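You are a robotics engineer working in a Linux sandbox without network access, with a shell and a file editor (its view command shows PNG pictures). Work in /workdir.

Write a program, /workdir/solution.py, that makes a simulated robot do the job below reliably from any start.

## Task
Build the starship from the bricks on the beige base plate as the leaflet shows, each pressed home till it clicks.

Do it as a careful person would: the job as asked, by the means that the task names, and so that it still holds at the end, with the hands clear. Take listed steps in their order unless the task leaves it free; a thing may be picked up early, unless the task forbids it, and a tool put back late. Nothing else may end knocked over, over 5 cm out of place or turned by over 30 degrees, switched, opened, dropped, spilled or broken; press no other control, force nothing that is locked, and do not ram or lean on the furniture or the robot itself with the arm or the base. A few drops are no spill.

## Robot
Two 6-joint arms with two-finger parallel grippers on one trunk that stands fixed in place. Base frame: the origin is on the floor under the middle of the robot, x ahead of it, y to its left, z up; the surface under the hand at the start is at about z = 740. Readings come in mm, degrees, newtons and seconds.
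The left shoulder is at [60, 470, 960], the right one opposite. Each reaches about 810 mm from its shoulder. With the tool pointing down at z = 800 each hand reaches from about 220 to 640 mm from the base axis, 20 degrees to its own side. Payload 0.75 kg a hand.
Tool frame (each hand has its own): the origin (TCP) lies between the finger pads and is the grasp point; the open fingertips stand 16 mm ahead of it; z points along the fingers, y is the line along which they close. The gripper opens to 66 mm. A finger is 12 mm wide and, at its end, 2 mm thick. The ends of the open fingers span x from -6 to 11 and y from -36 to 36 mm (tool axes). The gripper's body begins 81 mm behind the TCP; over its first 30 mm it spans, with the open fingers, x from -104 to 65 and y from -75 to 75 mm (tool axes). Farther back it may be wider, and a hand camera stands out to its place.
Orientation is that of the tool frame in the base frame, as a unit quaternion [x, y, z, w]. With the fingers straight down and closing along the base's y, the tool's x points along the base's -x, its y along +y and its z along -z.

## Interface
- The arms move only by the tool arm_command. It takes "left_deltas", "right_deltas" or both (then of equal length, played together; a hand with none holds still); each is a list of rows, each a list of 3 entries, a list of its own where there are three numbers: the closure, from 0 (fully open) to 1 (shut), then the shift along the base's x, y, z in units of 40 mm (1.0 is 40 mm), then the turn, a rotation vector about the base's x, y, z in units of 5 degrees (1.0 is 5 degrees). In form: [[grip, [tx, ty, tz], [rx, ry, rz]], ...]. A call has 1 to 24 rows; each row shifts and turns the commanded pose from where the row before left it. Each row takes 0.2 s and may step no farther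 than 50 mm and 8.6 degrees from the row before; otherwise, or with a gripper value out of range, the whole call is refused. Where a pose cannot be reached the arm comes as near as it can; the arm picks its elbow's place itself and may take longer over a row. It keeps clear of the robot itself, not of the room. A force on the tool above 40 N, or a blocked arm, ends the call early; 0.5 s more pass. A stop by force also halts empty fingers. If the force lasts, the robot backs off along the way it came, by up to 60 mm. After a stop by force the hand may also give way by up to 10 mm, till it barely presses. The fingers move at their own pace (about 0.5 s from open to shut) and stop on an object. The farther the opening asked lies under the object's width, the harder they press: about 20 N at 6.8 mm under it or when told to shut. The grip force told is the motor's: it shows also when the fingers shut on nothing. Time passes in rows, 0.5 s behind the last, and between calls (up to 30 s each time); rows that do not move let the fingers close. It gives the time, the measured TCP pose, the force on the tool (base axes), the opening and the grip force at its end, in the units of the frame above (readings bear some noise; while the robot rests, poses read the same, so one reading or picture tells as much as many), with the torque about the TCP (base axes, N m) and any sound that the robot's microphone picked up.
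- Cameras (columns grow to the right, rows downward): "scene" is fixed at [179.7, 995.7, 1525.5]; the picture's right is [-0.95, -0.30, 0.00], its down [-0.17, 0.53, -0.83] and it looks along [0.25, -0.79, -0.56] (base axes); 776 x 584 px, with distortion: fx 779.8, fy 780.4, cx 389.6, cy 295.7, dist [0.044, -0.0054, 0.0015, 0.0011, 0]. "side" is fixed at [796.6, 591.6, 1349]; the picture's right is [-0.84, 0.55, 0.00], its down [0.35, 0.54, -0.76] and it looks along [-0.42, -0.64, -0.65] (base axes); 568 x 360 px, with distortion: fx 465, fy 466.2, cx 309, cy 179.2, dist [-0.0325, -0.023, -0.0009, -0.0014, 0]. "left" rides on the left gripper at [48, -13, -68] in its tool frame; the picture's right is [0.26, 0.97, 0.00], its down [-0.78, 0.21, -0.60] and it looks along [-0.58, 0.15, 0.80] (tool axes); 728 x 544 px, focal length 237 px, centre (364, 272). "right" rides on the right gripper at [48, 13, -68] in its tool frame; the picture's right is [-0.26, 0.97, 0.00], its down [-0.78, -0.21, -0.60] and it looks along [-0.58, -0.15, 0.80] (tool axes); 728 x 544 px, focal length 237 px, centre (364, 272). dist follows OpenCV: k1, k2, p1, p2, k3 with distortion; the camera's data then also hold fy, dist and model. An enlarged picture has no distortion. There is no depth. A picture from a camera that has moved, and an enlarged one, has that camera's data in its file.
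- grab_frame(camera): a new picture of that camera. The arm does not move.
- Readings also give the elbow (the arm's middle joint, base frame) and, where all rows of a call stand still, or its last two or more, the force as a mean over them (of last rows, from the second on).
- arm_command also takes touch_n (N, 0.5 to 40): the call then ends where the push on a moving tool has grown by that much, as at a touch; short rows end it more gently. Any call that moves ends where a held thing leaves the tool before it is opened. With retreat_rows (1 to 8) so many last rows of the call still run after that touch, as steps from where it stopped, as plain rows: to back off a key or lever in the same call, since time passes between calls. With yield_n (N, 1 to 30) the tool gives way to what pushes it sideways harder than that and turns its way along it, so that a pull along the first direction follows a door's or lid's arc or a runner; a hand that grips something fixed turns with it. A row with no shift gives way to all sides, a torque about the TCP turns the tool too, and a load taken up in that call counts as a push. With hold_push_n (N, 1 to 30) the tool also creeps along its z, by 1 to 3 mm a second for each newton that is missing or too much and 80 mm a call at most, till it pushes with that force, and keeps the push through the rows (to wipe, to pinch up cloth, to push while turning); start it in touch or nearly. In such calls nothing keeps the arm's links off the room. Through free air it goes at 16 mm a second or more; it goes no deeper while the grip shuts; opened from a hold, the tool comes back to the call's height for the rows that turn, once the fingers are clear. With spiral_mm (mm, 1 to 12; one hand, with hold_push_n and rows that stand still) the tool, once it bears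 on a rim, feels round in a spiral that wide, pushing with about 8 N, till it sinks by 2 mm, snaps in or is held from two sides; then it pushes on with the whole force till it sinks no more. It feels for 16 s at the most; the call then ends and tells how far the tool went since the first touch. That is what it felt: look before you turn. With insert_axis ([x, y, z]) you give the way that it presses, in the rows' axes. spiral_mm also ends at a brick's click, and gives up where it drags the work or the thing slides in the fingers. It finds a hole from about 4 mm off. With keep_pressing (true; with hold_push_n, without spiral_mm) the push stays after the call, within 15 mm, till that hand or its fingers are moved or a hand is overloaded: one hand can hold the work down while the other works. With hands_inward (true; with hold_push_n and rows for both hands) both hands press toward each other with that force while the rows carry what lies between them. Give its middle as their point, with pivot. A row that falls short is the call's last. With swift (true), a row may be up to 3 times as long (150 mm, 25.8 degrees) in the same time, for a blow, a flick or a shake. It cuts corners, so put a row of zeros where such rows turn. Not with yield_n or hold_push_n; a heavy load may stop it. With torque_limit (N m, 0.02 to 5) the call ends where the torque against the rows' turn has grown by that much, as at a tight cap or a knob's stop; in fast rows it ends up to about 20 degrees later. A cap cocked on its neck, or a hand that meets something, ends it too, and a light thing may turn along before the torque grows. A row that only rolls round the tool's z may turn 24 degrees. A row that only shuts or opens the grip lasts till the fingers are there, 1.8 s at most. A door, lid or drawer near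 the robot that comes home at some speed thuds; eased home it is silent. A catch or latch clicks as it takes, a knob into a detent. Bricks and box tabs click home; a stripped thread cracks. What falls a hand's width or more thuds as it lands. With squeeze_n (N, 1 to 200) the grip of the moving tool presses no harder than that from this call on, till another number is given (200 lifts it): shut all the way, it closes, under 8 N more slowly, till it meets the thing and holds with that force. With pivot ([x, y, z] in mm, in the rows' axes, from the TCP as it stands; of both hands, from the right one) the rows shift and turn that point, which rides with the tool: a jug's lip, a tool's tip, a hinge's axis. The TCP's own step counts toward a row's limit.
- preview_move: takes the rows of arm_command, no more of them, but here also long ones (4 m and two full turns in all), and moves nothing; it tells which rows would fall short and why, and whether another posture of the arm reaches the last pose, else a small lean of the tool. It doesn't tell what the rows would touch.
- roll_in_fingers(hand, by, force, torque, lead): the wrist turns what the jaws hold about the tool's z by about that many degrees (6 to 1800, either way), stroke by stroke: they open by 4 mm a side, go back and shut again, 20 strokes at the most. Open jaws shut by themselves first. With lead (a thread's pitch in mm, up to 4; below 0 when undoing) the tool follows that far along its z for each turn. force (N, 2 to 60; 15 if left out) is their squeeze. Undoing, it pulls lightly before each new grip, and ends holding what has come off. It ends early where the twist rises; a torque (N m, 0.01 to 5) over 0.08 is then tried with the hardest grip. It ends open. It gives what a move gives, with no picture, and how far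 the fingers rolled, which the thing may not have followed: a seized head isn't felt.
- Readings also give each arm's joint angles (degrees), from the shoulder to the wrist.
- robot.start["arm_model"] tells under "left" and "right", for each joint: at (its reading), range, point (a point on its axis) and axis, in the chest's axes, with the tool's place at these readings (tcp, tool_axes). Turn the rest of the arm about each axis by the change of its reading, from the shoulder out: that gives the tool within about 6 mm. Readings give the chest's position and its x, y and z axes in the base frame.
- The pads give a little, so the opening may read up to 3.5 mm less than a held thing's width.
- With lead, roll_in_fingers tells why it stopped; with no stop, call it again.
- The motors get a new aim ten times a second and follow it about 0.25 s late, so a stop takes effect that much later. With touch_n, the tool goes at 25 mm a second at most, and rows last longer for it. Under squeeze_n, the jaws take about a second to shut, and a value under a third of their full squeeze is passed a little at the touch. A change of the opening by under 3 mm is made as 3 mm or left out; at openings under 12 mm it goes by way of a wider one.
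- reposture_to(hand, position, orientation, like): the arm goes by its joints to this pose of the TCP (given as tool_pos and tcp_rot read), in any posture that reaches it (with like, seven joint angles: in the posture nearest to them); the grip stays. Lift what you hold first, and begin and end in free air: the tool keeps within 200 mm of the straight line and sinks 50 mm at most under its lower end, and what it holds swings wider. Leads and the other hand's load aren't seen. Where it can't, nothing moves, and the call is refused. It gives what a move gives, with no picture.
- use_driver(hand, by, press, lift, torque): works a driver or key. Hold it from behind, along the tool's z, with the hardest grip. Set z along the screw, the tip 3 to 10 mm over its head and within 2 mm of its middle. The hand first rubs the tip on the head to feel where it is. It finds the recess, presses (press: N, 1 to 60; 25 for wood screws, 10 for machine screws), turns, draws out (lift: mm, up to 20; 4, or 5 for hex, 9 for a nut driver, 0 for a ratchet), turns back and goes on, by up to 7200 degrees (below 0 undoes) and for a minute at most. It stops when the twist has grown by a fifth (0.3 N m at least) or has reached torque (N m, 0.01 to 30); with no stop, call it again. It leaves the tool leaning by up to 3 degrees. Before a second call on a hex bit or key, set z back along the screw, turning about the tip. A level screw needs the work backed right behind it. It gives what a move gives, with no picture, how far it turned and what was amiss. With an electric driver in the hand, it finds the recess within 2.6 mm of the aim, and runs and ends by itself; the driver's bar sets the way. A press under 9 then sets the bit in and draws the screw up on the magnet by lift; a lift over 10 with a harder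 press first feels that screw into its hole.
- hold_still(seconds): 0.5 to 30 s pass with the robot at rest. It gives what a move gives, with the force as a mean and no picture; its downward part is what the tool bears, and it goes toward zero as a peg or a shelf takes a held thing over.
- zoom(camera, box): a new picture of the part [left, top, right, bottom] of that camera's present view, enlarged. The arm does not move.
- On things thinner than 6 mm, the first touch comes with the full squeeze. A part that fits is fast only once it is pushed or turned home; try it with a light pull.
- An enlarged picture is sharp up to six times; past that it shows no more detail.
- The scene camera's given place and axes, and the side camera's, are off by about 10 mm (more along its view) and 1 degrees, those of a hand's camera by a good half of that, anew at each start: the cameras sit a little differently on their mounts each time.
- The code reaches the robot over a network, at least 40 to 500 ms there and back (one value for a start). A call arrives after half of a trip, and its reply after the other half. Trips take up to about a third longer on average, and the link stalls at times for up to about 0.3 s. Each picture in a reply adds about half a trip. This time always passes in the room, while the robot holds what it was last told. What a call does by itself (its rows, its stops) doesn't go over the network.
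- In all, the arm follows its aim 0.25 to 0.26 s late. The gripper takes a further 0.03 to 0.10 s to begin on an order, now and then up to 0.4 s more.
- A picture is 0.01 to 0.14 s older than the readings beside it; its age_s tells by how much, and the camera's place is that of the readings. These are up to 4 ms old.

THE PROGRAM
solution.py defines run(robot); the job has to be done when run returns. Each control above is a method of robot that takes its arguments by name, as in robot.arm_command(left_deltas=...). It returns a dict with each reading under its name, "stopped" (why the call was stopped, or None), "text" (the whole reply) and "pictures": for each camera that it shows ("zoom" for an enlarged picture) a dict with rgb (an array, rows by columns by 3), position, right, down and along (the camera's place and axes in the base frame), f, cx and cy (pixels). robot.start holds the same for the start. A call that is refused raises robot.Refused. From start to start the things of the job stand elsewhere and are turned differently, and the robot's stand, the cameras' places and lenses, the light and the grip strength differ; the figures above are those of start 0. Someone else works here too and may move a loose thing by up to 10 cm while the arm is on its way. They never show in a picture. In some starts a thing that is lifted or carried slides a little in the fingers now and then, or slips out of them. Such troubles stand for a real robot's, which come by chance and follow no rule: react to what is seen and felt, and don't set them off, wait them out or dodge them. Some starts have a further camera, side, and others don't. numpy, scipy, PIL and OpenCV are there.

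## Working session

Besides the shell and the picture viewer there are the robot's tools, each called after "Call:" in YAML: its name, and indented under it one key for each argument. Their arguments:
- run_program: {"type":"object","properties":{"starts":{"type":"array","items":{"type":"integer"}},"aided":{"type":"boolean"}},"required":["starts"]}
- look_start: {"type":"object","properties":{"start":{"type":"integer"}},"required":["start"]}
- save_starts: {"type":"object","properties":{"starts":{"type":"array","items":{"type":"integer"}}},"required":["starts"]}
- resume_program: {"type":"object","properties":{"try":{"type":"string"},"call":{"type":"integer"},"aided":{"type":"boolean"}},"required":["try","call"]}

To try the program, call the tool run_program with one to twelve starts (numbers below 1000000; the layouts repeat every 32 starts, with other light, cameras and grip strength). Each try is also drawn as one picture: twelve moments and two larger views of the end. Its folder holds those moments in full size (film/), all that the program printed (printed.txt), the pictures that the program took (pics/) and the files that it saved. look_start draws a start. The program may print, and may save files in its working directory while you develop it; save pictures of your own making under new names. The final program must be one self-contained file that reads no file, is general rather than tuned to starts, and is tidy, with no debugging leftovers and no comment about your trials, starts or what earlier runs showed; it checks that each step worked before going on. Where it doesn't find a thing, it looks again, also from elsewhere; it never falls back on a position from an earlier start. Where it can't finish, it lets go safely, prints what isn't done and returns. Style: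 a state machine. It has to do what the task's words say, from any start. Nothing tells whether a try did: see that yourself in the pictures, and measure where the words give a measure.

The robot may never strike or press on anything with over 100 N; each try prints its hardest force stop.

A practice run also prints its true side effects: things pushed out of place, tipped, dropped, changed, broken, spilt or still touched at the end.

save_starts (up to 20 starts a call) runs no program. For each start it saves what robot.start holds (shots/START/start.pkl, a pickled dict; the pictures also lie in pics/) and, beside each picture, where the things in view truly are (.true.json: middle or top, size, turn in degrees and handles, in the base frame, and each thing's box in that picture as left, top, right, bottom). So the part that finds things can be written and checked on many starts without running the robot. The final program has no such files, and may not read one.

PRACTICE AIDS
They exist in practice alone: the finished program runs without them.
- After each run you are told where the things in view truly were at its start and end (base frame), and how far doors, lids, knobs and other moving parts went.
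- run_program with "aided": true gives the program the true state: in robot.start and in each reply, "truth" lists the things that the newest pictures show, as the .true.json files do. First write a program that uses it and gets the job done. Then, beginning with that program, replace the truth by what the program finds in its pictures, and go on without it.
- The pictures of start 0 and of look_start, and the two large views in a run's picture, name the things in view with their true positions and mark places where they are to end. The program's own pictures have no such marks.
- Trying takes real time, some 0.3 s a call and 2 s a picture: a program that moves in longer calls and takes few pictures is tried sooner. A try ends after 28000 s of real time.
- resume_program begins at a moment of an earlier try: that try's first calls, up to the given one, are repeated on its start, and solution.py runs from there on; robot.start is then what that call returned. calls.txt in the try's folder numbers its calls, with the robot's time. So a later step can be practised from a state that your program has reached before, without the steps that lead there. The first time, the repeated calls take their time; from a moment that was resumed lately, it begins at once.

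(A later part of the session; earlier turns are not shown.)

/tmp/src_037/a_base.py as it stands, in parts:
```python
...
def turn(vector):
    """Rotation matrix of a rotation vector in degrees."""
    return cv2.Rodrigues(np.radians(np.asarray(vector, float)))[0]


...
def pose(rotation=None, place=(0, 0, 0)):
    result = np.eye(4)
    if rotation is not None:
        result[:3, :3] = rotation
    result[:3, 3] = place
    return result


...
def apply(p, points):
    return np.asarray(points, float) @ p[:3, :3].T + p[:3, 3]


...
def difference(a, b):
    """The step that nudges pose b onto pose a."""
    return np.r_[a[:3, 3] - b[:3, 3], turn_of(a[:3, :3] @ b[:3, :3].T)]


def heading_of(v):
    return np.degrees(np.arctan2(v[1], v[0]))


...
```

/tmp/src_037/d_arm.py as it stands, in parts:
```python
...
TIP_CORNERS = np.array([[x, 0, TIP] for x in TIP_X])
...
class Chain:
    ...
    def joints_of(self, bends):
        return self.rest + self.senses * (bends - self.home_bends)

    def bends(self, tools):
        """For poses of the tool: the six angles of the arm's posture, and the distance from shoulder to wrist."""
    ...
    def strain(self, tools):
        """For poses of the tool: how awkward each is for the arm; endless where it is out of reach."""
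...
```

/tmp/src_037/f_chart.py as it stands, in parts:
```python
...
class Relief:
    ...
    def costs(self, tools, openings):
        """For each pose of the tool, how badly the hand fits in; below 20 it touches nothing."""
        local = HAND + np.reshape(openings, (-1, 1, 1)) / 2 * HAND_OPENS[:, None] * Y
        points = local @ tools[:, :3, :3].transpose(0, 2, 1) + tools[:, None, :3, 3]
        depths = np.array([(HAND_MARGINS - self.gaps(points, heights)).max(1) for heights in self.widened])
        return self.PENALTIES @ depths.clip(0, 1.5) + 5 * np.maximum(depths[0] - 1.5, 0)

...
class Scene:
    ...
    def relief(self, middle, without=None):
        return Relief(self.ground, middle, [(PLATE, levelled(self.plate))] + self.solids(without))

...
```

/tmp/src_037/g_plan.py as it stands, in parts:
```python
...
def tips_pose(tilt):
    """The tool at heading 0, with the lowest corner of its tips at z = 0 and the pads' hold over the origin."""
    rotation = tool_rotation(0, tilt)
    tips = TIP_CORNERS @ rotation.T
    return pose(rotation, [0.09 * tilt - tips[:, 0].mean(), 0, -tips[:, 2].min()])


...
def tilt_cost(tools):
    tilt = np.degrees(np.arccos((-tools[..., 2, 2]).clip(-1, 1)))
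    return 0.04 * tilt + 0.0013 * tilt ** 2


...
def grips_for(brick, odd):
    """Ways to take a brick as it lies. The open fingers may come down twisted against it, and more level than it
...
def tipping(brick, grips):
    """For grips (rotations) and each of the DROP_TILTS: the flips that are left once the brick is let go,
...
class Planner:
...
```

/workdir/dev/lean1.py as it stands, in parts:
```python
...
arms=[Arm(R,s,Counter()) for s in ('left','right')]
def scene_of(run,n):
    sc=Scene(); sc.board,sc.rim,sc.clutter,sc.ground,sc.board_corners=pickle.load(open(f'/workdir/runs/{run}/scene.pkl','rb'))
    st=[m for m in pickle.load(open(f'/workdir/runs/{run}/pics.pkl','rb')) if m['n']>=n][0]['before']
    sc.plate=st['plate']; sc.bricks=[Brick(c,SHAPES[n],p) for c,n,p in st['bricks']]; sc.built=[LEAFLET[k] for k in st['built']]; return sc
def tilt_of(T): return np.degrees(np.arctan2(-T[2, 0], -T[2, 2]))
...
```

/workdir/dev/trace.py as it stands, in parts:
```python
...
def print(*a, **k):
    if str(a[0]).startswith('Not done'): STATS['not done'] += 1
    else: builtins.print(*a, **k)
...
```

```bash
cd /workdir; cat src/f_chart.py
```

```text
# ---------------------------------------------------------------------------
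# The table seen from above
# ---------------------------------------------------------------------------

RIM_WIDTH = 6.0


class Chart:
    """A map of the table, put together from pictures; columns run along x and rows along y."""
    LOW, HIGH, SCALE = np.array([190, -680]), np.array([790, 680]), 1.5

    def __init__(self):
        size = np.int32((self.HIGH - self.LOW) * self.SCALE)[::-1]
        self.rgb = np.zeros((*size, 3), np.float32)
        self.inside, self.edges, self.corners = np.zeros((3, *size), np.float32)

    @classmethod
    def pixel(cls, points):
        return (np.asarray(points)[..., :2] - cls.LOW) * cls.SCALE

    @classmethod
    def place(cls, pixels):
        return np.asarray(pixels) / cls.SCALE + cls.LOW

    def filled(self, points, margin=0.0):
        """The mask of the outline around some points."""
        mask, outline = np.zeros(self.inside.shape, np.uint8), cv2.convexHull(np.int32(self.pixel(points)))
        cv2.polylines(cv2.fillConvexPoly(mask, outline, 1), [outline], True, 1, int(2 * margin * self.SCALE) + 1)
        return mask > 0

    def add(self, picture, middle):
        """Takes in the colours around a place, how much edge there is, and how much of it turns corners."""
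        low, high = (np.clip((middle[:2] + k * np.array([150, 230])) // 2 * 2, self.LOW, self.HIGH) for k in (-1, 1))
        flat = from_above(picture, low, high, BOARD_Z, self.SCALE)
        column, row = np.int32(self.pixel(low))
        part = np.s_[row:row + flat.size[1], column:column + flat.size[0]]
        inside = cv2.distanceTransform(np.pad(flat.free, 1), cv2.DIST_L2, 3)[1:-1, 1:-1]
        gx, gy = flat.slopes()
        xx, xy, yy = (gx * gx).sum(2), (gx * gy).sum(2), (gy * gy).sum(2)
        weight = (inside > 3) * belief(np.sqrt(np.maximum(xx + yy - 6, 0)) / 1.5) / np.maximum(xx + yy, 1e-6)
        xx, xy, yy = (cv2.GaussianBlur(np.float32(v * weight), (0, 0), 5 * self.SCALE) for v in (xx, xy, yy))
        better = inside > self.inside[part]
        self.rgb[part][better], self.edges[part][better] = flat.rgb[better], (xx + yy)[better]
        self.inside[part] = np.maximum(self.inside[part], inside)
        self.corners[part] = np.maximum(self.corners[part], (xx + yy) / 2 - np.hypot((xx - yy) / 2, xy))

    def board(self):
        """The pose and half sizes of the green board; None if it isn't there."""
        green = np.uint8(is_green(cv2.GaussianBlur(self.rgb, (0, 0), 1.0)))
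        outlines = cv2.findContours(cv2.morphologyEx(green, cv2.MORPH_OPEN, disc(9)), cv2.RETR_EXTERNAL,
                                    cv2.CHAIN_APPROX_NONE)[0]
        if not outlines:
            return None
        outline = np.float32(self.place(max(outlines, key=cv2.contourArea)[:, 0]))
        middle, sides, angle = cv2.minAreaRect(outline)

        def misfits(values):
            local = (outline - values[:2]) @ turn(Z * values[2])[:2, :2]
            return (np.abs(local) - values[3:]).max(1)

        values = least_squares(misfits, [*middle, angle, *np.divide(sides, 2) - 1], loss="cauchy").x
        quarters = round(values[2] / 90)
        return (pose(turn(Z * (values[2] - 90 * quarters)), (*values[:2], BOARD_Z)),
                np.roll(values[3:], quarters) + RIM_WIDTH + 0.5)

    def clutter(self, board_corners):
        """The mask of all that is large and neither the board nor bare table."""
        board, seen = self.filled(board_corners, 6), self.inside > 0
        smooth = cv2.GaussianBlur(self.rgb, (0, 0), 2.0)
        brightness = smooth.sum(2) + 1
        hue = smooth / brightness[..., None]
        around = self.filled(board_corners, 45) & ~board & seen
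        bare = ((np.abs(hue - np.median(hue[around], axis=0)).max(2) < 0.045) & (self.edges < 0.15)
                & (brightness > 0.45 * np.median(brightness[around])))
        other = np.uint8(~bare & ~board)[::3, ::3]
        for operation, size in ((cv2.MORPH_CLOSE, 5), (cv2.MORPH_OPEN, 27), (cv2.MORPH_CLOSE, 27), (cv2.MORPH_DILATE, 9)):
            other = cv2.morphologyEx(other, operation, disc(size))
        _, labels, stats, _ = cv2.connectedComponentsWithStats(other)
        large = other & (stats[:, cv2.CC_STAT_AREA] > 2500)[labels]
        return (cv2.resize(large, board.shape[::-1], interpolation=cv2.INTER_NEAREST) > 0) & ~board

    def spots(self, ignored, least):
        """The places where something small seems to lie, the clearest first."""
        response = cv2.GaussianBlur(np.minimum(self.corners, 0.25) * ~ignored, (0, 0), 6.5 * self.SCALE)
        rows, columns = np.nonzero((response == cv2.dilate(response, disc(15 * self.SCALE))) & (response > least))
        order = np.argsort(-response[rows, columns])
        return [self.place((columns[k], rows[k])) for k in order]


class Relief:
    """The heights of what stands around a place, to tell where there is room for the hand."""
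    RADIUS = 170
    MARGINS, PENALTIES = (0.0, 1.4, 3.4), (30.0, 5.0, 1.5)

    def __init__(self, ground, middle, solids):
        half = int(self.RADIUS * Chart.SCALE)
        column, row = np.int32(Chart.pixel(middle))
        self.corner = np.array([column - half, row - half])
        shift = np.float32([[1, 0, -self.corner[0]], [0, 1, -self.corner[1]]])
        self.heights = cv2.warpAffine(ground, shift, (2 * half, 2 * half), flags=cv2.INTER_NEAREST,
                                      borderMode=cv2.BORDER_REPLICATE)
        for shape, where in solids:
            self.raise_by(shape, where)
        self.widened = [cv2.dilate(self.heights, disc(2 * margin * Chart.SCALE + 1)) for margin in self.MARGINS]

    def raise_by(self, shape, where):
        pixels = Chart.pixel(apply(where, shape.extremes)) - self.corner
        low, high = (np.int32(v).clip(0, len(self.heights)) for v in (pixels.min(0), pixels.max(0) + 2))
        if (high <= low).any():
            return
        grid = Chart.place(np.dstack(np.meshgrid(*map(np.arange, low, high))) + self.corner)
        normals = shape.outer[:, :3] @ where[:3, :3].T
        beside = grid @ normals[:, :2].T + shape.outer[:, 3] - normals @ where[:3, 3]
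        upward = normals[:, 2] > 0.05
        top = (-beside[..., upward] / normals[upward, 2]).min(2)
        within = (beside + top[..., None] * normals[:, 2]).max(2) < 0.2
        part = self.heights[low[1]:high[1], low[0]:high[0]]
        part[within] = np.maximum(part, top)[within]

    def gaps(self, points, heights):
        pixels = np.int32(Chart.pixel(points) - self.corner + 0.5).clip(0, len(heights) - 1)
        return points[..., 2] - heights[pixels[..., 1], pixels[..., 0]]

    def costs(self, tools, openings):
        """For each pose of the tool, how badly the hand fits in; below 20 it touches nothing."""
        local = HAND + np.reshape(openings, (-1, 1, 1)) / 2 * HAND_OPENS[:, None] * Y
        points = local @ tools[:, :3, :3].transpose(0, 2, 1) + tools[:, None, :3, 3]
        depths = np.array([(HAND_MARGINS - self.gaps(points, heights)).max(1) for heights in self.widened])
        return self.PENALTIES @ depths.clip(0, 1.5) + 5 * np.maximum(depths[0] - 1.5, 0)

    def drop(self, points):
        """How far a body with these points would sink till it rests."""
        return self.gaps(points, cv2.erode(self.heights, disc(7))).min()


# ---------------------------------------------------------------------------
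# The starship, and what is known of the table
# ---------------------------------------------------------------------------


@dataclass(eq=False)
class Part:
    step: int
    colour: str
    shape: Solid
    cell: np.ndarray        # its pose on the plate

    def __str__(self):
        return f"the {self.colour} {self.shape.name} of step {self.step}"


def leaflet_part(step, colour, name, column, row, level, across=False):
    """A part by its first column and row of studs. The nose points toward higher columns."""
    shape = SHAPES[name]
    studs = np.array((2, shape.length) if across else (shape.length, 2))
    middle = (np.array([column, row]) + studs / 2 - PLATE_STUDS / 2) * PITCH
    return Part(step, colour, shape, pose(turn(Z * 90 * across), (*middle, (level - 0.5) * HEIGHT)))


LEAFLET = [leaflet_part(*entry) for entry in (
    (2, "dark grey", "2x4", 2, 6, 1), (2, "dark grey", "2x4", 6, 6, 1),
    (3, "white", "2x3 slope", 10, 6, 1),
    (4, "white", "2x4", 2, 1, 1), (4, "white", "2x4", 2, 11, 1),
    (5, "red", "2x2 slope", 6, 1, 1), (5, "red", "2x2 slope", 6, 11, 1),
    (6, "grey", "2x6", 4, 1, 2, True), (6, "grey", "2x6", 4, 7, 2, True),
    (7, "white", "2x3", 6, 6, 2), (7, "black", "2x2", 2, 6, 2),
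    (8, "white", "2x2 slope", 9, 6, 2),
    (9, "black", "round", 2, 1, 2), (9, "black", "round", 2, 11, 2),
    (10, "red", "2x4", 3, 6, 3),
    (11, "blue", "2x2 slope", 7, 6, 3),
    (12, "red", "2x2 slope", 4, 1, 3), (12, "red", "2x2 slope", 4, 11, 3),
    (13, "white", "2x3 slope", 3, 6, 4),
)]


@dataclass(eq=False)
class Brick:
    """A loose brick."""
    colour: str
    shape: Solid
    pose: np.ndarray
    share: float = 1.0
    lead: float = 0.0                               # by how much its colour has fitted better than any other
    moves: int = 0                                  # how often it has been put down
    failed: list = field(default_factory=list)      # tool poses at which a grip on it has failed


def same_kind(a, b):
    return a.shape is b.shape and a.colour == b.colour


def fit_brick(picture, brick, guess, blockers):
    """A known brick's pose near a guess. Dark bricks look a little too small, and so too far away."""
    fit = fit_pose(picture, [(brick.shape, np.eye(4))], guess, [3] * 3 + [4] * 3, [2, 1.2, 0.8, 0.5, 0.4, 0.3], blockers)
    shrink = {"black": 0.03, "dark grey": 0.022}.get(brick.colour, 0.0) / picture.scale_at(guess[:3, 3])
    fit.pose = shifted(fit.pose, shrink * (picture.eye - fit.pose[:3, 3]))
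    return fit


def colour_misfits(picture, shape, where):
    """For each colour of the set, how unlike it the brick at this pose looks (3 is wholly unlike). Its sides may
    lie in shade and the lamp's glare may whiten most of its top, so the darker parts of the top count."""
    body, scale = [apply(where, shape.corners)], picture.scale_at(where[:3, 3])
    inside = picture.covered(body, -0.7 * scale) & (picture.free > 0)
    around = picture.rgb[picture.covered(body, 22 * scale) & ~picture.covered(body, 6 * scale) & (picture.free > 0)]
    rays = picture.ray(np.argwhere(inside)[:, ::-1]) @ where[:3, :3]
    on_top = shape.faces_met(apply(inverse(where), picture.eye), rays) @ where[2, :3] > 0.6
    if min(on_top.sum(), len(around)) < 20:
        return {part.colour: 3.0 for part in LEAFLET}
    inner = picture.rgb[inside].clip(1)
    board, (r, g, b) = is_green(around), inner.T
    paper = 1.85 * np.median(around[board, 1]) if board.mean() > 0.4 else np.percentile(around[~board, 1], 60)
    light = np.percentile(g[on_top], 70 if where[2, 2] < -0.6 else 10) / max(paper, 1)
    pink = (np.percentile(r * b / g ** 2, 85) - 1.07) * 16 * (np.median(r) > 150)
    red = np.clip(max((np.percentile(r / g, 85) - 1.6) * 3 * (np.median(r) > 45), pink), 0, 3)
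    blue = np.clip((np.percentile(b / r, 70) - 1.1) * 4, 0, 1)
    ground = 8 * ((is_green(inner) | (b < 0.8 * g) & (r < 1.6 * g)) & (g > 0.45 * paper))[on_top].mean()

    def outside(low, high):
        return ground + red + min(4 * max(low - light, light - high, 0), 1.5)

    return {"red": ground + 3 - red, "white": outside(0.72, 9) + blue, "grey": outside(0.15, 0.85),
            "dark grey": outside(0, 0.6), "black": outside(0, 0.42), "blue": outside(0.35, 9) + 1 - blue}


def colour_of(shape, misfits, known):
    """The colour that fits best, and its lead. What was seen before counts too, as glare can whiten any colour."""
    colours = {part.colour: misfits[part.colour] for part in LEAFLET if part.shape is shape}
    if known is not None and known.shape is shape:
        if known.lead > 1 and min(colours, key=colours.get) == "white":
            return known.colour, known.lead
        colours[known.colour] -= known.lead
    best, *others = sorted(colours, key=colours.get)
    return best, min([colours[other] - colours[best] for other in others] + [1.6])


class Scene:
    """The board, the plate with what is built on it, and the loose bricks."""

    def __init__(self):
        self.plate, self.built, self.bricks = None, [], []
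        self.ground = np.full_like(Chart().inside, BOARD_Z)
        self.board = self.board_corners = self.rim = self.clutter = None

    def take_over(self, chart):
        """Takes the board and the large things around it from a chart of the whole table."""
        found = chart.board()
        if found is None:
            return
        board, half = found
        corners = apply(board, box_corners((*-half, 0), (*half, 0))[::2])
        self.board, self.clutter, self.board_corners = chart.filled(corners), chart.clutter(corners), corners
        self.rim = cv2.morphologyEx(np.uint8(self.board), cv2.MORPH_GRADIENT, disc(3)) > 0
        rows, columns = np.indices(self.board.shape)
        depth = (Chart.place(np.dstack([columns, rows])) - board[:2, 3]) @ board[:2, 0]
        standing = self.clutter & (depth > -half[0])
        rise = 1.45 * cv2.distanceTransform(np.uint8(standing), cv2.DIST_L2, 3) / Chart.SCALE
        rise = np.minimum(rise, np.where(depth > half[0] + 30, 300, 80))
        self.ground = np.float32(np.where(self.board, BOARD_Z, TABLE_Z + rise))

    def parts(self, *more):
        """The plate and what is built, as solids with their poses on the plate."""
        return [(PLATE, np.eye(4))] + [(part.shape, part.cell) for part in (*self.built, *more)]

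    def blockers(self):
        """What is built, as things that block the view."""
        return [(part.shape, self.plate @ part.cell, 0.3) for part in self.built]

    def solids(self, without=None):
        """All bricks, built or loose, with their poses in the base frame."""
        return ([(part.shape, levelled(self.plate) @ part.cell) for part in self.built]
                + [(brick.shape, brick.pose) for brick in self.bricks if brick is not without])

    def relief(self, middle, without=None):
        return Relief(self.ground, middle, [(PLATE, levelled(self.plate))] + self.solids(without))

    def ceiling(self, points):
        """The height above which a hand passes over everything at these places."""
        tallest = max([apply(where, shape.extremes)[:, 2].max() for shape, where in self.solids()] + [BOARD_Z + 25])
        return np.maximum(sample(self.ground, Chart.pixel(points)), tallest)

    def on_ground(self, place):
        """About where the middle of a brick is that lies at this place."""
        return np.r_[place[:2], np.clip(sample(self.ground, Chart.pixel([place[:2]]))[0], TABLE_Z, BOARD_Z) + 5.5]

    def on_top(self, place):
        """The same for a brick that lies on whatever else is there."""
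        relief = self.relief(place)
        return np.r_[place[:2], place[2] - relief.gaps(place, relief.heights) + 5.5]

    def taken(self, margin=0.0):
        """The mask of the chart that the plate and the bricks cover."""
        chart = Chart()
        return np.any([chart.filled(apply(where, shape.corners), margin)
                       for shape, where in [(PLATE, self.plate)] + self.solids()], axis=0)

    def explains(self, spot):
        """Whether a known brick lies at this spot."""
        return any(brick.shape.contains(apply(inverse(brick.pose), np.r_[spot[:2], brick.pose[2, 3]]), 5.0)
                   for brick in self.bricks)

    def surplus(self, kind):
        """How many more bricks of a kind are on record than are still to be built."""
        needed = sum(same_kind(kind, part) for part in LEAFLET if part not in self.built)
        return sum(same_kind(kind, brick) for brick in self.bricks) - needed

    def missing(self):
        return list(dict.fromkeys(part.shape for part in LEAFLET if self.surplus(part) < 0))

    def on_plate(self, brick):
        return np.abs(apply(inverse(self.plate) @ brick.pose, brick.shape.corners)[:, :2]).max(1).min() < PLATE_HALF - 5

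    def away_from_neighbour(self, part):
        """The direction on the plate away from the built part that a part abuts; zero if there is none."""
        own = apply(part.cell, part.shape.corners)
        for other in self.built:
            corners = apply(other.cell, other.shape.corners)
            gaps = np.maximum(own.min(0) - corners.max(0), corners.min(0) - own.max(0))
            if gaps[:2].max() < 1 and np.sort(gaps)[1] < -1 and gaps[2] < -1:
                return (gaps > 0) * np.sign(part.cell[:3, 3] - other.cell[:3, 3])
        return np.zeros(3)

    def strays(self, picture):
        """The spots where something lies on the plate that isn't built there."""
        view = picture.overhead(self.plate, 60, 2.0)
        bare = view.covered([apply(self.plate, PLATE.corners)], -4) & (view.free > 0)
        bare &= ~view.covered([apply(self.plate @ where, shape.extremes) for shape, where in self.parts()[1:]], 3)
        smooth = cv2.GaussianBlur(view.rgb, (0, 0), 3.0)
        brightness = smooth.sum(2) + 1
        hue = smooth / brightness[..., None]
        odd = ((np.abs(hue - np.median(hue[bare], axis=0)).max(2) > 0.04) | (brightness < 0.45 * np.median(brightness[bare])))
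        middles = cv2.connectedComponentsWithStats(cv2.morphologyEx(np.uint8(odd & bare), cv2.MORPH_OPEN, disc(11)))[3]
        return [view.on_level(middle, self.plate[2, 3] + 6) for middle in middles[1:]]

    def free_spots(self):
        """Places where a brick can be put down, and how much level room (mm) there is around each."""
        free = np.uint8(~(self.taken() | self.clutter | self.rim))
        room = cv2.distanceTransform(free, cv2.DIST_L2, 3)[::18, ::18] / Chart.SCALE
        rows, columns = np.nonzero(room > 20)
        places = np.c_[Chart.place(18 * np.c_[columns, rows]), self.ground[18 * rows, 18 * columns]]
        return places, room[rows, columns]

    def identify(self, picture, spot, reach, known=None, leaning=()):
        """The brick that the picture shows within reach of a spot, or None. 'known' is the one expected there;
        'leaning' are the shapes that are worth a search in all attitudes."""
        matcher, expected = Matcher(picture, spot, reach, self.solids(known)), known and known.shape
        unmoved = matcher.refine(expected, known.pose, (3.0, 1.8, 1.2, 0.8, 0.5, 0.4)) if known else Fit(spot)
        (shape, fit), fits = matcher.search(leaning), matcher.fits
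        if not fit.sure and unmoved.share > 0.55 and unmoved.weakest > max(fit.weakest, 0.45):
            shape, fit, fits = expected, unmoved, {expected: unmoved}
        misfits = colour_misfits(matcher.fine, shape, fit.pose)

        def worth(part):
            """Seen end on, a longer brick fits as well as the expected one."""
            own = fits[part.shape]
            return own.score - 8 * misfits[part.colour] + 25 * (part.shape is expected and own.weakest > 0.75)

        kind = max((part for part in LEAFLET if part.shape in fits), key=worth)
        shape, fit = kind.shape, fits[kind.shape]
        if not (fit.sure or shape in leaning and fit.share > (0.5 if shape is expected else 0.58) and fit.weakest > 0.35):
            return None
        if misfits[kind.colour] > 2.5 or part_in_view(picture, shape, fit.pose, matcher.others) < 0.4:
            return None
        colour, lead = colour_of(shape, misfits, known)
        brick = Brick(colour, shape, fit.pose, fit.share, lead)
        return None if self.on_plate(brick) and self.seen_through(picture, brick) else brick

    def seen_through(self, picture, brick):
        """Whether the plate and what is built show where this brick would hide them."""
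        body, parts = [apply(brick.pose, brick.shape.extremes)], self.parts()
        plate = track_plate(picture.without(body, 0.3), parts, self.plate, 3.0).pose
        behind = picture.masked(picture.free & picture.covered(body, -picture.scale_at(brick.pose[:3, 3])))
        return rate_pose(behind, parts, plate).share > 0.5

    def rested(self, brick, eye):
        """The brick's pose, laid flat if it nearly is, and moved along the line of sight till it rests."""
        rotation, place = brick.pose[:3, :3], brick.pose[:3, 3]
        down = rotation @ near_downs(brick.shape, -rotation[2])[0]
        if angle_between(down, -Z) < 10:
            rotation = turn_onto(down, -Z) @ rotation
        drop = self.relief(place).drop(apply(pose(rotation, place), brick.shape.outline))
        sight = place - eye
        return pose(rotation, place - sight * drop / sight[2] * (abs(drop) < 0.03 * np.linalg.norm(sight) + 1))

    def fallen(self, brick):
        """The pose in which a brick that is let go just above a level surface comes to rest."""
        rotation, place = brick.pose[:3, :3], brick.pose[:3, 3]
        rotation = turn_onto(rotation @ near_downs(brick.shape, roll_out(brick.shape, -rotation[2]))[0], -Z) @ rotation
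        return pose(rotation, place - Z * self.relief(place).drop(apply(pose(rotation, place), brick.shape.outline)))
```

```bash
mkdir -p /tmp/w; cat > /tmp/w/opts.py <<'EOF'
import sys; sys.path.insert(0,'/workdir/dev')
from lean1 import *
def options(sc, brick, top=3):
    pl=Planner(sc,arms); relief=sc.relief(brick.pose[:3,3],brick)
    print('brick',brick.pose[:3,3].round(1),'axes',brick.pose[:3,:3].T.round(2).tolist())
    for odd in (False,True):
        held,index,askew,openings,extra=grips_for(brick,odd)
        rotations,which=np.unique(held[:,:3,:3].round(4),axis=0,return_inverse=True)
        sd=tipping(brick,rotations)[1].min(1)[which.ravel()]
        tools=brick.pose@askew; tc=tilt_cost(tools)
        ax=np.abs(held[index][:,:3,1]).argmax(1)
        for arm in arms:
            st=arm.chain.strain(tools); c=extra+tc+sd[index]+st
            for a in range(3):
                k=np.flatnonzero((ax==a)&np.isfinite(c))
                if not len(k): continue
                room=np.concatenate([relief.costs(tools[kk],openings[kk]) for kk in np.array_split(k,max(1,len(k)//500))])
                for j in np.argsort(c[k]+room)[:top]:
                    i=k[j]; T=tools[i]; ang,s=arm.chain.bends(T)
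                    print('odd' if odd else 'usu',arm.side,'XYZ'[a],'n',len(k),'tot %.0f = grip %.1f tilt %.1f setdown %.1f strain %.1f room %.1f'%(c[i]+room[j],extra[i],tc[i],sd[index[i]],st[i],room[j]),
                      'tilt %d head %d roll %d turn %d'%(tilt_of(T),heading_of(-T[:3,0]),np.degrees(np.arcsin(T[2,1])),np.linalg.norm(difference(held[index[i]],askew[i])[3:])),'tips',apply(held[index[i]],TIP_CORNERS).round(1).tolist(),'joints',arm.chain.joints_of(ang).round().tolist(),round(s))
if __name__=='__main__':
    sc=scene_of(sys.argv[1],int(sys.argv[2])); p=np.array([float(v) for v in sys.argv[3:5]])
    b=min(sc.bricks,key=lambda b:np.linalg.norm(b.pose[:2,3]-p)); print(sc.board_corners.round(1)); options(sc,b,int(sys.argv[5]) if len(sys.argv)>5 else 1)
EOF
cd /workdir/dev; python3 /tmp/w/opts.py 037_start71 153 630 17; python3 /tmp/w/opts.py 037_start39 96 630 17
```

```text
[[ 337.3 -363.3  749. ]
 [ 343.3  275.4  749. ]
 [ 606.7 -365.9  749. ]
 [ 612.7  272.8  749. ]]
brick [630.1  17.2 747.9] axes [[-0.0, 0.0, 1.0], [0.46, -0.89, 0.0], [0.89, 0.46, -0.0]]
usu left Z n 11 tot 140 = grip 9.3 tilt 5.3 setdown 25.0 strain 25.4 room 75.4 tilt 50 head -47 roll 0 turn 14 tips [[10.1, 5.7, 0.8], [2.4, -0.7, 0.8]] joints [36.0, 67.0, 49.0, 31.0, 18.0, -38.0] 574
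odd left Y n 9 tot 257 = grip 31.1 tilt 7.1 setdown 26.4 strain 33.8 room 158.4 tilt 59 head -17 roll 0 turn 45 tips [[10.4, 0.0, 2.0], [1.8, 0.0, -3.0]] joints [45.0, 68.0, 53.0, -85.0, 24.0, 99.0] 566
odd left Z n 122 tot 184 = grip 21.6 tilt 5.3 setdown 25.0 strain 23.3 room 109.4 tilt 50 head -47 roll 0 turn 14 tips [[3.3, 0.8, 0.8], [-4.4, -5.6, 0.9]] joints [36.0, 66.0, 51.0, 35.0, 16.0, -42.0] 570
[[ 336.  -362.4  749. ]
 [ 342.9  275.4  749. ]
 [ 605.1 -365.3  749. ]
 [ 612.1  272.5  749. ]]
brick [627.3  18.3 747.9] axes [[-0.0, -0.0, 1.0], [0.47, -0.88, -0.0], [0.88, 0.47, 0.0]]
usu left Z n 16 tot 68 = grip 9.3 tilt 4.4 setdown 24.6 strain 30.1 room 0.0 tilt 44 head -47 roll 0 turn 14 tips [[9.5, 5.6, 0.8], [2.4, -1.5, 0.8]] joints [36.0, 68.0, 44.0, 18.0, 25.0, -25.0] 581
odd left Y n 27 tot 216 = grip 80.9 tilt 5.3 setdown 25.1 strain 32.9 room 71.9 tilt 50 head -17 roll 0 turn 45 tips [[10.7, 0.0, 1.2], [3.1, 0.0, -5.2]] joints [45.0, 68.0, 46.0, -48.0, 28.0, 63.0] 579
odd left Z n 160 tot 179 = grip 21.6 tilt 5.2 setdown 25.0 strain 18.3 room 109.4 tilt 49 head -47 roll 0 turn 14 tips [[3.3, 0.8, 0.8], [-4.4, -5.6, 0.9]] joints [36.0, 66.0, 53.0, 35.0, 15.0, -42.0] 567
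```

```bash
cat > /tmp/w/reach.py <<'EOF'
import sys; sys.path.insert(0,'/workdir/dev')
from lean1 import *
sc=scene_of('037_start71',153); sc.bricks=[]
arm=arms[0]
for z in (742.5,744,747,750,753,756,760):
    out=[]
    for y in (0,20,40,60,80,100,140):
        best=None
        for x in range(680,600,-2):
            p=np.array([x,y,z]); rel=sc.relief(p)
            tools=np.array([pose(None,p)@pose(turn(Z*h))@tips_pose(t) for h in range(-70,1,5) for t in range(30,62,1)])
            st=arm.chain.strain(tools); ok=np.isfinite(st)
            if not ok.any(): continue
            c=st[ok]+rel.costs(tools[ok],0.0)
            if c.min()<45: best=(x,tilt_of(tools[ok][c.argmin()]).round()); break
        out.append(best)
    print(z,out)
print(arm.chain.range, arm.chain.wrist, arm.chain.upper, arm.chain.fore)
EOF
cd /workdir/dev; python3 /tmp/w/reach.py; sed -n 215,391p ../src/d_arm.py
```

```text
742.5 [None, None, (632, np.float64(41.0)), (648, np.float64(41.0)), (660, np.float64(41.0)), (674, np.float64(41.0)), (652, np.float64(40.0))]
744 [None, (620, np.float64(42.0)), (636, np.float64(42.0)), (650, np.float64(42.0)), (664, np.float64(42.0)), (676, np.float64(42.0)), (654, np.float64(40.0))]
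747 [None, (626, np.float64(44.0)), (642, np.float64(44.0)), (656, np.float64(44.0)), (670, np.float64(44.0)), (680, np.float64(44.0)), (656, np.float64(40.0))]
750 [(616, np.float64(46.0)), (632, np.float64(46.0)), (648, np.float64(46.0)), (662, np.float64(46.0)), (674, np.float64(46.0)), (680, np.float64(46.0)), (658, np.float64(40.0))]
753 [(622, np.float64(48.0)), (638, np.float64(48.0)), (652, np.float64(48.0)), (666, np.float64(48.0)), (680, np.float64(48.0)), (680, np.float64(48.0)), (660, np.float64(40.0))]
756 [(626, np.float64(50.0)), (642, np.float64(50.0)), (658, np.float64(50.0)), (670, np.float64(50.0)), (680, np.float64(50.0)), (680, np.float64(49.0)), (662, np.float64(40.0))]
760 [(632, np.float64(52.0)), (646, np.float64(52.0)), (662, np.float64(52.0)), (676, np.float64(52.0)), (680, np.float64(52.0)), (680, np.float64(49.0)), (666, np.float64(40.0))]
[[-175.  175.]
 [-104.   70.]
 [   2.  178.]
 [-175.  175.]
 [-105.  126.]
 [-175.  175.]] [  -0.05   -0.04 -199.73] 305.83709716121757 299.99674998239567
            if cut_short:
                return False
        return True

    def play(self, aims, pause=0, **options):
        """Leads the joints' aims through these angles, one row each."""
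        tools = [self.chain.tool(aim) for aim in (self.aim, *aims)]
        steps = []
        for a, b in zip(tools, tools[1:]):
            step = difference(b, a)
            count = int(max(np.linalg.norm(step[:3]) / 48, np.linalg.norm(step[3:]) / 8.4)) + 1
            steps += [step / count] * count
        self.aim = aims[-1]
        self.aim_guessed |= self.chain.bends(np.array(tools[1:]))[1].max() > MAX_STRETCH - 3
        return self.send(steps + [np.zeros(6)] * pause, **options)

    def follow(self, path, learn=True, pause=2, **options):
        """Takes the joints along a path, with each aim leading by its joint's slack."""
        start = self.joints
        directions = np.sign(np.diff([start, *path], axis=0).round(2))
        done = self.play(path + self.slack.lead(directions), pause, **options)
        if done and learn and not self.aim_guessed:
            trail = self.aim - self.joints
            self.aim_guessed = np.abs(trail - self.slack.lead(directions[-1])).max() > 1.9
            self.slack.learn(directions[-1], trail, np.abs(self.joints - start)[1:5].sum())
        return done

    def glide(self, target, **options):
        return self.glide_through([target], **options)

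    def glide_through(self, targets, stride=20.0, **options):
        """Goes straight from one target to the next."""
        path = [self.joints]
        for start, target in zip([self.tool, *targets], targets):
            step = difference(target, start)
            count = int(max(np.linalg.norm(step[:3]) / stride, np.linalg.norm(step[3:]) / 6)) + 1
            for k in range(1, count + 1):
                path.append(self.joints_for(nudged(start, step * k / count), path[-1]))
        return self.follow(np.array(path[1:]), **options)

    def travel(self, target, ceiling, load=(), clearance=20.0):
        """Goes to the target up and over what lies between; ceiling gives the height of that at some places."""
        if self.aim_guessed:
            self.glide(shifted(self.tool, Z * max(ceiling(self.tool[None, :3, 3])[0] + 50 - self.tool[2, 3], 5)), learn=False)
            self.swing(shifted(self.tool, Z * 5))
        start, last = self.tool, self.joints_for(target)
        step = difference(target, start)
        count = int(max(np.linalg.norm(step[:3]) / (28 if self.loaded else 40), np.abs(last - self.joints).max() / 7)) + 2
        points, path = np.vstack([HAND, *load]), []
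        heights = np.linspace(*(apply(end, TIPS)[2] for end in (start, target)), count + 1)
        for joints, height in zip(np.linspace(self.joints, last, count + 1), heights):
            tool = self.chain.tool(joints + self.offsets)
            at = apply(tool, points)
            lift = max(height - apply(tool, TIPS)[2], (ceiling(at) + clearance - at[:, 2]).max())
            path.append(self.joints_for(shifted(tool, Z * lift), joints))
        return self.follow(np.array([path[0], *path, path[-1], last]))

    def rates_at(self, point):
        """The step of a point of the tool (given in the tool frame) for a degree of each joint."""
        tool, rates = self.chain.forward(self.joints + self.offsets)
        rates[:3] += np.radians(np.cross(rates[3:].T, tool[:3, :3] @ point)).T
        return rates

    def miss(self, target, point):
        """The step that is left for that point to the target."""
        return difference(target @ pose(None, point), self.tool @ pose(None, point))

    def trim(self, target, point, tolerances, **options):
        """One small correction, by those joints whose move gains more than their jitter costs."""
        rates, error = self.rates_at(point) / np.c_[tolerances], self.miss(target, point) / tolerances
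        best = np.inf, None
        for chosen in itertools.product((False, True), repeat=6):
            used = rates * chosen
            change = np.linalg.solve(used.T @ used + 0.05 * np.eye(6), used.T @ error)
            cost = np.square(error - used @ change).sum() + np.square(rates * np.where(chosen, JITTER, DRIFT)).sum()
            if any(chosen) and cost < best[0]:
                best = cost, change
        return self.follow(np.array([self.joints + best[1]]), pause=1, **options)

    def settle(self, target, point, tolerances, rounds=8, **options):
        """Corrects the pose till the point is within the tolerances (mm and degrees, base axes)."""
        for _ in range(rounds):
            if np.linalg.norm(self.miss(target, point) / tolerances) < 1:
                return True
            if not self.trim(target, point, tolerances, **options):
                break
        return np.linalg.norm(self.miss(target, point) / tolerances) < 1

    def loading(self, force, point):
        """By how much the aims have to lead for a point of the tool to bear down with that force (N)."""
        return -force * np.degrees(self.rates_at(point)[2]) / 1000 / STIFFNESS

    def push(self, force, point, rows=1, pause=2):
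        """Bears down with the point on what it touches."""
        aim = self.joints + self.slack.lead(0) + self.loading(force, point)
        return self.play(np.linspace(self.aim, aim, rows + 1)[1:], pause)

    def slide(self, point, shift):
        """Moves a point that rests on something a few mm sideways. The shoulder's turn and the wrist do that in
        short steps, while friction holds the weight of the arm; after each step the point is set down again."""
        change, down = np.zeros(6), np.sign(self.loading(1, point)) * (0, 1, 0, 0, 0, 0)
        change[[0, 4]] = np.linalg.solve(self.rates_at(point)[:2, [0, 4]], shift[:2])
        count, aims = int(np.linalg.norm(shift) / 1.8) + 1, []
        for share in np.arange(1, count + 1) / count:
            aim = self.joints + share * change + self.slack.lead(np.sign(change))
            aims += [aim - 0.25 * down] * 3 + [aim + down * self.slack.state[:, 1] + self.loading(1.5, point)] * 2
        return self.play(np.array(aims), 1)

    def turn_about(self, point, turns):
        """Turns about the point through these rotation vectors, bearing down as before."""
        start, aims = self.chain.tool(self.aim) @ pose(None, point), [self.aim]
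        for vector in turns:
            aims.append(self.chain.solve(nudged(start, np.r_[0, 0, 0, vector]) @ pose(None, -point), aims[-1]))
        return self.play(np.array(aims[1:]))

    def wiggle(self, point, swing, rest=0):
        """Turns to and fro about the point by a rotation vector, and ends turned by another."""
        return self.turn_about(point, np.outer((0.6, 1, 0, -1, -0.6, 0.2, 0, 0), swing) + rest)

    def swing(self, target):
        """Goes to the target by the joints, through free air."""
        joints = self.joints_for(target)
        aim = joints + self.slack.lead(np.sign(joints - self.joints))
        self.slack.learn(np.zeros(6), None, np.abs(joints - self.joints)[1:5].sum())
        tool = self.chain.tool(aim)
        try:
            self.note(self.robot.reposture_to(
                hand=self.side, position=tool[:3, 3].tolist(),
                orientation=Rotation.from_matrix(tool[:3, :3]).as_quat().tolist(), like=np.insert(aim, 2, 0.0).tolist()))
            self.aim, self.aim_guessed = aim, False
        except self.robot.Refused:
            self.glide(target)

    def move_fingers(self, opening, **options):
        self.set_opening(opening)
        return self.send([np.zeros(6)] * 2, **options)

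    def look(self, points):
        """An enlarged picture of the part of the hand camera's view that holds the points."""
        self.lens.camera = self.tool @ self.mount
        size = self.lens.size
        pixels = self.lens.project(points).clip(0, size)
        part = np.clip((np.ptp(pixels, axis=0) / size).max(), 1 / 6, 1)
        corner = np.clip((pixels.min(0) + pixels.max(0) - part * size) / 2, 0, size * (1 - part))
        return self.zoom([*corner, *(corner + part * size)])

    def zoom(self, box):
        reply = self.robot.zoom(camera=self.side, box=[int(b) for b in box])
        data = reply["pictures"]["zoom"]
        self.note({**self.reply, "heard": None, **reply})
        picture = Picture(brightened(data["rgb"]), data["f"], (data["cx"] - 0.5, data["cy"] - 0.5), self.tool @ self.mount)
        return picture.without([apply(self.tool, finger_corners(self.opening, side, 65.0)) for side in (-1, 1)], 0.5)

    def fingers(self, margin=0.5):
        """The fingers, as things that block the view."""
        return [(Solid(finger_corners(self.opening, side, 45.0), spacing=99), self.tool, margin) for side in (-1, 1)]

    def calibrate_camera(self):
        """Finds the camera's true place on the hand from a picture of the fingers. Tells whether it did."""
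        self.move_fingers(48.0)
        picture = self.look(apply(self.tool, box_corners((-15, -42, -8), (25, 42, 30))))
        picture = Picture(picture.rgb, picture.focal, picture.centre, self.told_mount)
        parts = [(finger_outline(self.opening, side), np.eye(4)) for side in (-1, 1)]
        points, tangents, weights, _, _ = visible_edges(picture, parts, np.eye(4))
        near_tip = points[:, 2] > 0
        maps, guesses = EdgeMaps(picture, 5, 150), []
        middle, sight = np.array([3.0, 0, 10]), unit([3.0, 0, 10] - picture.eye)
        for depth in np.arange(-21, 22, 3.0):
            score, shift = maps.best_shift(points[near_tip] + depth * sight, tangents[near_tip], weights[near_tip])
            sideways = picture.camera[:3, :2] @ shift / picture.scale_at(middle + depth * sight)
            guesses.append((score, pose(None, depth * sight + sideways)))
        guesses.sort(key=lambda guess: -guess[0])
        fit = max((fit_pose(picture, parts, guess, [8] * 3 + [0.6] * 3, [2.5, 2, 1.5, 1, 0.7, 0.5, 0.4],
                            prior=np.eye(4)) for _, guess in guesses[:4]), key=lambda fit: fit.score)
        if fit.share > 0.7:
            self.mount = inverse(fit.pose) @ self.told_mount
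        return fit.share > 0.7
```

```bash
cd /workdir; awk -F'[][]' '$2>=135 && $2<=245' runs/037_start39/log.txt | cut -c1-200 | grep -v "settle\|HARD\|INSPECT"; echo; awk -F'[][]' '$2>=193 && $2<=255' runs/037_start71/log.txt | cut -c1-200 | grep -v "settle\|HARD\|INSPECT"; echo; cat runs/03[2-7]*/log.txt | grep -c "hold True"; grep -B2 "hold False" runs/03[5-7]*/log.txt | grep -A1 "close" | cut -c1-150 | head -50
```

```text
[135]    id 135 [629.  17. 749.] red 2x2 slope 0.87 [ 7.6  7.8 -4.9] down [0.6 0.  0.8] 1.4s
[137]    id 137 [640. 220. 744.] blue 2x2 slope 0.90 [-0.9  0.6  1.8] down [ 0.6 -0.   0.8] 1.2s
[137] GRASP t=269 blue 2x2 slope for None at [640. 219. 744.]: left cost 42.6 tilt 29 heading -62 twist 15 opening 28 corr [-1.1  1.5  1.8]
[146]    close 6 15.6 5.8 t=282.4 width 15.8 axis [0. 1. 0.]
[147]    close 200 15.2 25.0 t=283.5 width 15.8 axis [0. 1. 0.]
[149]    hold True 0.95 [-1.  -0.1  1.   1.5 -2.4 -0.5] y -0.11 w 15.2 24.8
[149] SET_DOWN t=285 
[149]    setting_down 36.6 [539. 135. 772.] tilt 14 heading -30
[154]    id 154 [537. 136. 753.] blue 2x2 slope 0.89 [-1.7 -0.2  1.1] down [ 0.6 -0.   0.8] 1.5s
[156]    id 156 [536. 135. 753.] blue 2x2 slope 0.90 [-0.3  0.4  1.4] down [ 0.6 -0.   0.8] 1.5s
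[156] GRASP t=302 blue 2x2 slope for None at [536. 136. 753.]: left cost 44.0 tilt 10 heading -29 twist 0 opening 24 corr [-0.8  0.3  1.4]
[163]    close 6 15.6 5.9 t=312.4 width 15.8 axis [0. 1. 0.]
[164]    close 200 15.0 25.8 t=313.6 width 15.8 axis [0. 1. 0.]
[166]    hold True 0.92 [-2.3 -0.  -1.   0.3  5.2 -0.2] y -0.01 w 15.0 25.1
[166] SET_DOWN t=315 
[166]    setting_down 44.4 [430.  52. 769.] tilt 10 heading -30
[171]    id 171 [430.  51. 753.] blue 2x2 slope 0.89 [-0.9  0.3 -0. ] down [ 0.6 -0.   0.8] 1.3s
[175]    id 175 [429.  52. 753.] blue 2x2 slope 0.95 [ 0.9 -1.3 -0.6] down [ 0.6 -0.   0.8] 1.4s
[175] GRASP t=338 blue 2x2 slope for None at [430.  50. 753.]: right cost 51.2 tilt -35 heading -75 twist 44 opening 41 corr [-0.1  0.  -0.6]
[183]    close 6 21.2 5.4 t=350.4 width 15.8 axis [0. 1. 0.]
[184]      STOPPED stopped in row 4 (right hand): the held thing left the tool; the commanded pose is now the measured one
[184]      text stopped in row 4 (right hand): the held thing left the tool; the commanded pose is now the measured one
[184] DROPPED t=352 
[186] LOST t=356 
[187]      resync
[190]    find_plate True [-0.2  0.1  0.1 -0.1  0.1 -0. ]
[190] SURVEY t=364 [ 0.5  0.1 -0.4  0.5 -1.4  2.2] [-0.   0.2 -0.1 -1.7  1.2  2.2]
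[194] IDENTIFY t=374 
[196]    id 196 [429.  48. 754.] blue 2x2 slope 0.94 [-6.2 10.6 -1.1] down [ 0.6 -0.   0.8] 1.3s
[197]      travel miss [ 1.2 -3.9  5.4 -0.6 -0.4  0.2] joints [48. 51. 61. -1. 71. 44.]
[198]    id 198 [423.  58. 753.] blue 2x2 slope 0.97 [0.3 0.5 0. ] down [ 0.6 -0.   0.8] 1.6s
[198] GRASP t=383 blue 2x2 slope for None at [423.  59. 753.]: left cost 34.0 tilt 0 heading -1 twist 0 opening 24 corr [-0. -0.  0.]
[210]    close 6 15.6 5.9 t=399.7 width 15.8 axis [0. 1. 0.]
[211]    close 200 15.0 24.7 t=400.8 width 15.8 axis [0. 1. 0.]
[213]    hold True 0.95 [ 1.7 -0.   2.7  0.   0.6 -0.1] y -0.02 w 15.0 24.1
[213] SET_DOWN t=403 
[213]    setting_down 34.3 [419.  71. 771.] tilt 0 heading -75
[218]    id 218 [418.  77. 753.] blue 2x2 slope 0.87 [-0.2 -0.1  0.2] down [0.6 0.  0.8] 1.4s
[219]      travel miss [-2.9  2.8 -6.4  0.6  1.1  0.2] joints [ 16. -19. 124.  -0.  75.  14.]
[222]    id 222 [418.  76. 753.] blue 2x2 slope 0.90 [ 0.7 -1.5 -0.2] down [0.6 0.  0.8] 1.3s
[222] GRASP t=427 blue 2x2 slope for None at [418.  75. 753.]: right cost 34.3 tilt -35 heading -90 twist 15 opening 28 corr [-0.   0.  -0.2]
[234]    close 6 15.6 5.1 t=443.5 width 15.8 axis [0. 1. 0.]
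[235]    close 200 15.2 24.8 t=444.6 width 15.8 axis [0. 1. 0.]
[237]    hold True 0.97 [ 2.  -0.2  2.8  1.7  4.9  1.4] y -0.18 w 15.2 24.8
[237] SET_DOWN t=446 
[237]    setting_down 40.8 [402.  48. 779.] tilt 59 heading 14
[242]    id 242 [418.  52. 754.] blue 2x2 slope 0.88 [-8.9 -2.5 -2.1] down [-0.  0. -1.] 1.3s
[242] FINISH t=458 
[244] built 0 t=467 real=673 grasp=8 missed=3 set_down=4 dropped=1 lost=1 search=0 regrip=0 land=0 hook=0 level=0 press=0 lift_off=0 tug=0 tamp=0 stop=1
[244] {'reposture_to': 13, 'reposture_to#': 12, 'arm_command': 343, 'arm_command#': 143, 'zoom': 101, 'zoom#': 89} cpu 86 04:43:06

[193]    id 193 [630.   8. 748.] red 2x2 slope 0.84 [-3.8 -6.   0.3] down [-1. -0.  0.] 1.2s
[195]    id 195 [641. 221. 744.] blue 2x2 slope 0.83 [-0.5  0.1  2.2] down [ 0.6 -0.   0.8] 1.3s
[195] GRASP t=404 blue 2x2 slope for None at [641. 219. 744.]: left cost 42.7 tilt 29 heading -62 twist 15 opening 28 corr [-1.1  1.5  2.2]
[202]    close 6 15.6 5.8 t=413.7 width 15.8 axis [0. 1. 0.]
[203]    close 200 15.0 22.8 t=414.7 width 15.8 axis [0. 1. 0.]
[205]    hold True 0.94 [-2.1  0.1 -1.2 -0.2 -0.1 -0.1] y 0.13 w 15.0 22.5
[205] SET_DOWN t=416 
[205]    setting_down 36.7 [500.  53. 769.] tilt 25 heading -30
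[210]    id 210 [502.  51. 753.] blue 2x2 slope 0.83 [-1.6  0.4  1.3] down [ 0.6 -0.   0.8] 1.4s
[212]    id 212 [501.  51. 753.] blue 2x2 slope 0.84 [-0.3  0.1  0.7] down [0.6 0.  0.8] 1.3s
[212] GRASP t=431 blue 2x2 slope for None at [501.  51. 753.]: left cost 45.3 tilt 14 heading -29 twist 0 opening 24 corr [-0.4  0.1  0.7]
[224]    close 6 15.6 5.6 t=445.3 width 15.8 axis [0. 1. 0.]
[225]    close 200 15.0 22.8 t=446.3 width 15.8 axis [0. 1. 0.]
[227]    hold True 0.87 [-0.7  0.2  2.3 -0.3  1.8  0.1] y 0.16 w 15.0 23.0
[227] SET_DOWN t=448 
[227]    setting_down 44.6 [489.  52. 773.] tilt 14 heading -45
[232]    id 232 [490.  51. 753.] blue 2x2 slope 0.85 [-0.6 -0.2  0.6] down [0.6 0.  0.8] 1.3s
[234]    id 234 [490.  51. 753.] blue 2x2 slope 0.85 [-0.1  0.2  0.9] down [0.6 0.  0.8] 1.3s
[234] GRASP t=461 blue 2x2 slope for None at [490.  51. 753.]: left cost 54.0 tilt 15 heading -44 twist 0 opening 24 corr [-0.4  0.3  0.9]
[246]    close 6 15.6 6.9 t=476.0 width 15.8 axis [0. 1. 0.]
[247]    close 200 15.0 23.1 t=477.0 width 15.8 axis [0. 1. 0.]
[249]    hold True 0.88 [-1.2  0.1  0.5  0.2  2.5  0. ] y 0.13 w 15.0 22.7
[249] SET_DOWN t=479 
[249]    setting_down 53.9 [490.  52. 771.] tilt 14 heading -45
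[254]    id 254 [490.  51. 753.] blue 2x2 slope 0.84 [-0.3 -0.2  0.6] down [0.6 0.  0.8] 1.5s
[254] FINISH t=487 

2718
runs/035_start66/log.txt-[562]    close 6 15.2 6.6 t=1061.3 width 15.8 axis [0. 1. 0.]
runs/035_start66/log.txt-[563]    close 200 14.8 21.0 t=1063.1 width 15.8 axis [0. 1. 0.]
runs/035_start66/log.txt:[565]    hold False 0.90 [0. 0. 0. 0. 0. 0.] y 0.00 w 14.8 21.6
--
runs/035_start84/log.txt-[1128]    close 6 14.7 4.7 t=1683.4 width 15.8 axis [-1.  0.  0.]
runs/035_start84/log.txt-[1129]    close 200 11.3 26.3 t=1684.4 width 15.8 axis [-1.  0.  0.]
runs/035_start84/log.txt:[1131]    hold False 0.79 [0. 0. 0. 0. 0. 0.] y 0.00 w 11.3 26.6
--
runs/036_start112/log.txt-[1231]    close 6 15.6 6.9 t=2316.5 width 15.8 axis [0. 1. 0.]
runs/036_start112/log.txt-[1232]    close 200 14.9 31.7 t=2317.8 width 15.8 axis [0. 1. 0.]
runs/036_start112/log.txt:[1234]    hold False 0.92 [0. 0. 0. 0. 0. 0.] y 0.00 w 14.9 32.4
--
runs/037_start39/log.txt-[103]    close 6 9.0 7.7 t=208.2 width 11.3 axis [0. 0. 1.]
runs/037_start39/log.txt:[105]    hold False 0.82 [0. 0. 0. 0. 0. 0.] y -0.85 w 8.7 7.3
```

```bash
cd /workdir; cat runs/03[2-7]*/log.txt | grep "close 6 " | awk '{o=$4; w=$8; d=o-w; if (d>2 || d<-2) print o, w, $10,$11,$12}' | sort -n | awk '{printf "%s | ", $0} END {print ""}'; sed -n 1,80p src/e_finding.py | grep -n "def resting_downs" ; sed -n '/^def resting_downs/,/^class Matcher/p' src/e_finding.py
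```

```text
0.0 15.8 [ 0. -1. | 0.0 15.8 [-1. 0. 0.] | 0.0 15.8 [0. 1. 0.] | 0.0 15.8 [0. 1. 0.] | 0.0 15.8 [1. 0. 0.] | 0.0 15.8 [1. 0. 0.] | 2.5 11.3 [0. 0. 1.] | 3.0 11.3 [0. 0. 1.] | 3.1 11.3 [0. 0. 1.] | 3.1 11.3 [0. 0. 1.] | 4.1 15.8 [0. 1. 0.] | 6.1 11.3 [0. 0. 1.] | 9.0 11.3 [0. 0. 1.] | 18.8 15.8 [ 0. -1. | 21.2 15.8 [0. 1. 0.] | 22.9 15.8 [0. 1. 0.] | 32.8 15.8 [ 0. -1. | 34.2 31.8 [-1. 0. 0.] | 
def resting_downs(shape):
    """The directions, in a brick's frame, that point down when it rests on a level surface; upright first."""
    if shape.form == "slope":
        return [-Z, Y, -Y, -X, unit((HEIGHT - LIP + STUD_HEIGHT, 0, (shape.length - 1) * PITCH + 1.5))]
    return [-Z, Z, Y] + [X] * (shape.length > 2)


def near_downs(shape, down):
    """The way of resting that is nearest to a direction in the brick's frame, and the next one if it is near too."""
    downs = {"slope": resting_downs(shape), "round": [Z, -Z, unit(down * (1, 1, 0))], "box": [X, Y, Z, -X, -Y, -Z]}
    first, second = sorted(downs[shape.form], key=lambda d: -d @ down)[:2]
    return [first, second] if second @ down > 0.5 else [first]


def roll_out(shape, downs):
    """What points down, in its own frame, once a brick that is let go with these pointing down has come to rest."""
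    spokes = shape.extremes - shape.mass_centre
    for _ in range(45):
        lowest = spokes[(downs @ spokes.T).argmax(-1)]
        downs = unit(downs - 0.05 * unit(lowest - downs * dot(lowest, downs)[..., None]))
    return downs


def rotations_of(shape, downs, leans=(np.eye(3),), step=10):
    for down, lean in itertools.product(downs, leans):
        full = 360 // shape.symmetry if abs(down[2]) > 0.999 else 360
        for yaw in range(0, full, step):
            yield lean @ turn(Z * yaw) @ turn_onto(down, -Z)


class Matcher:
```

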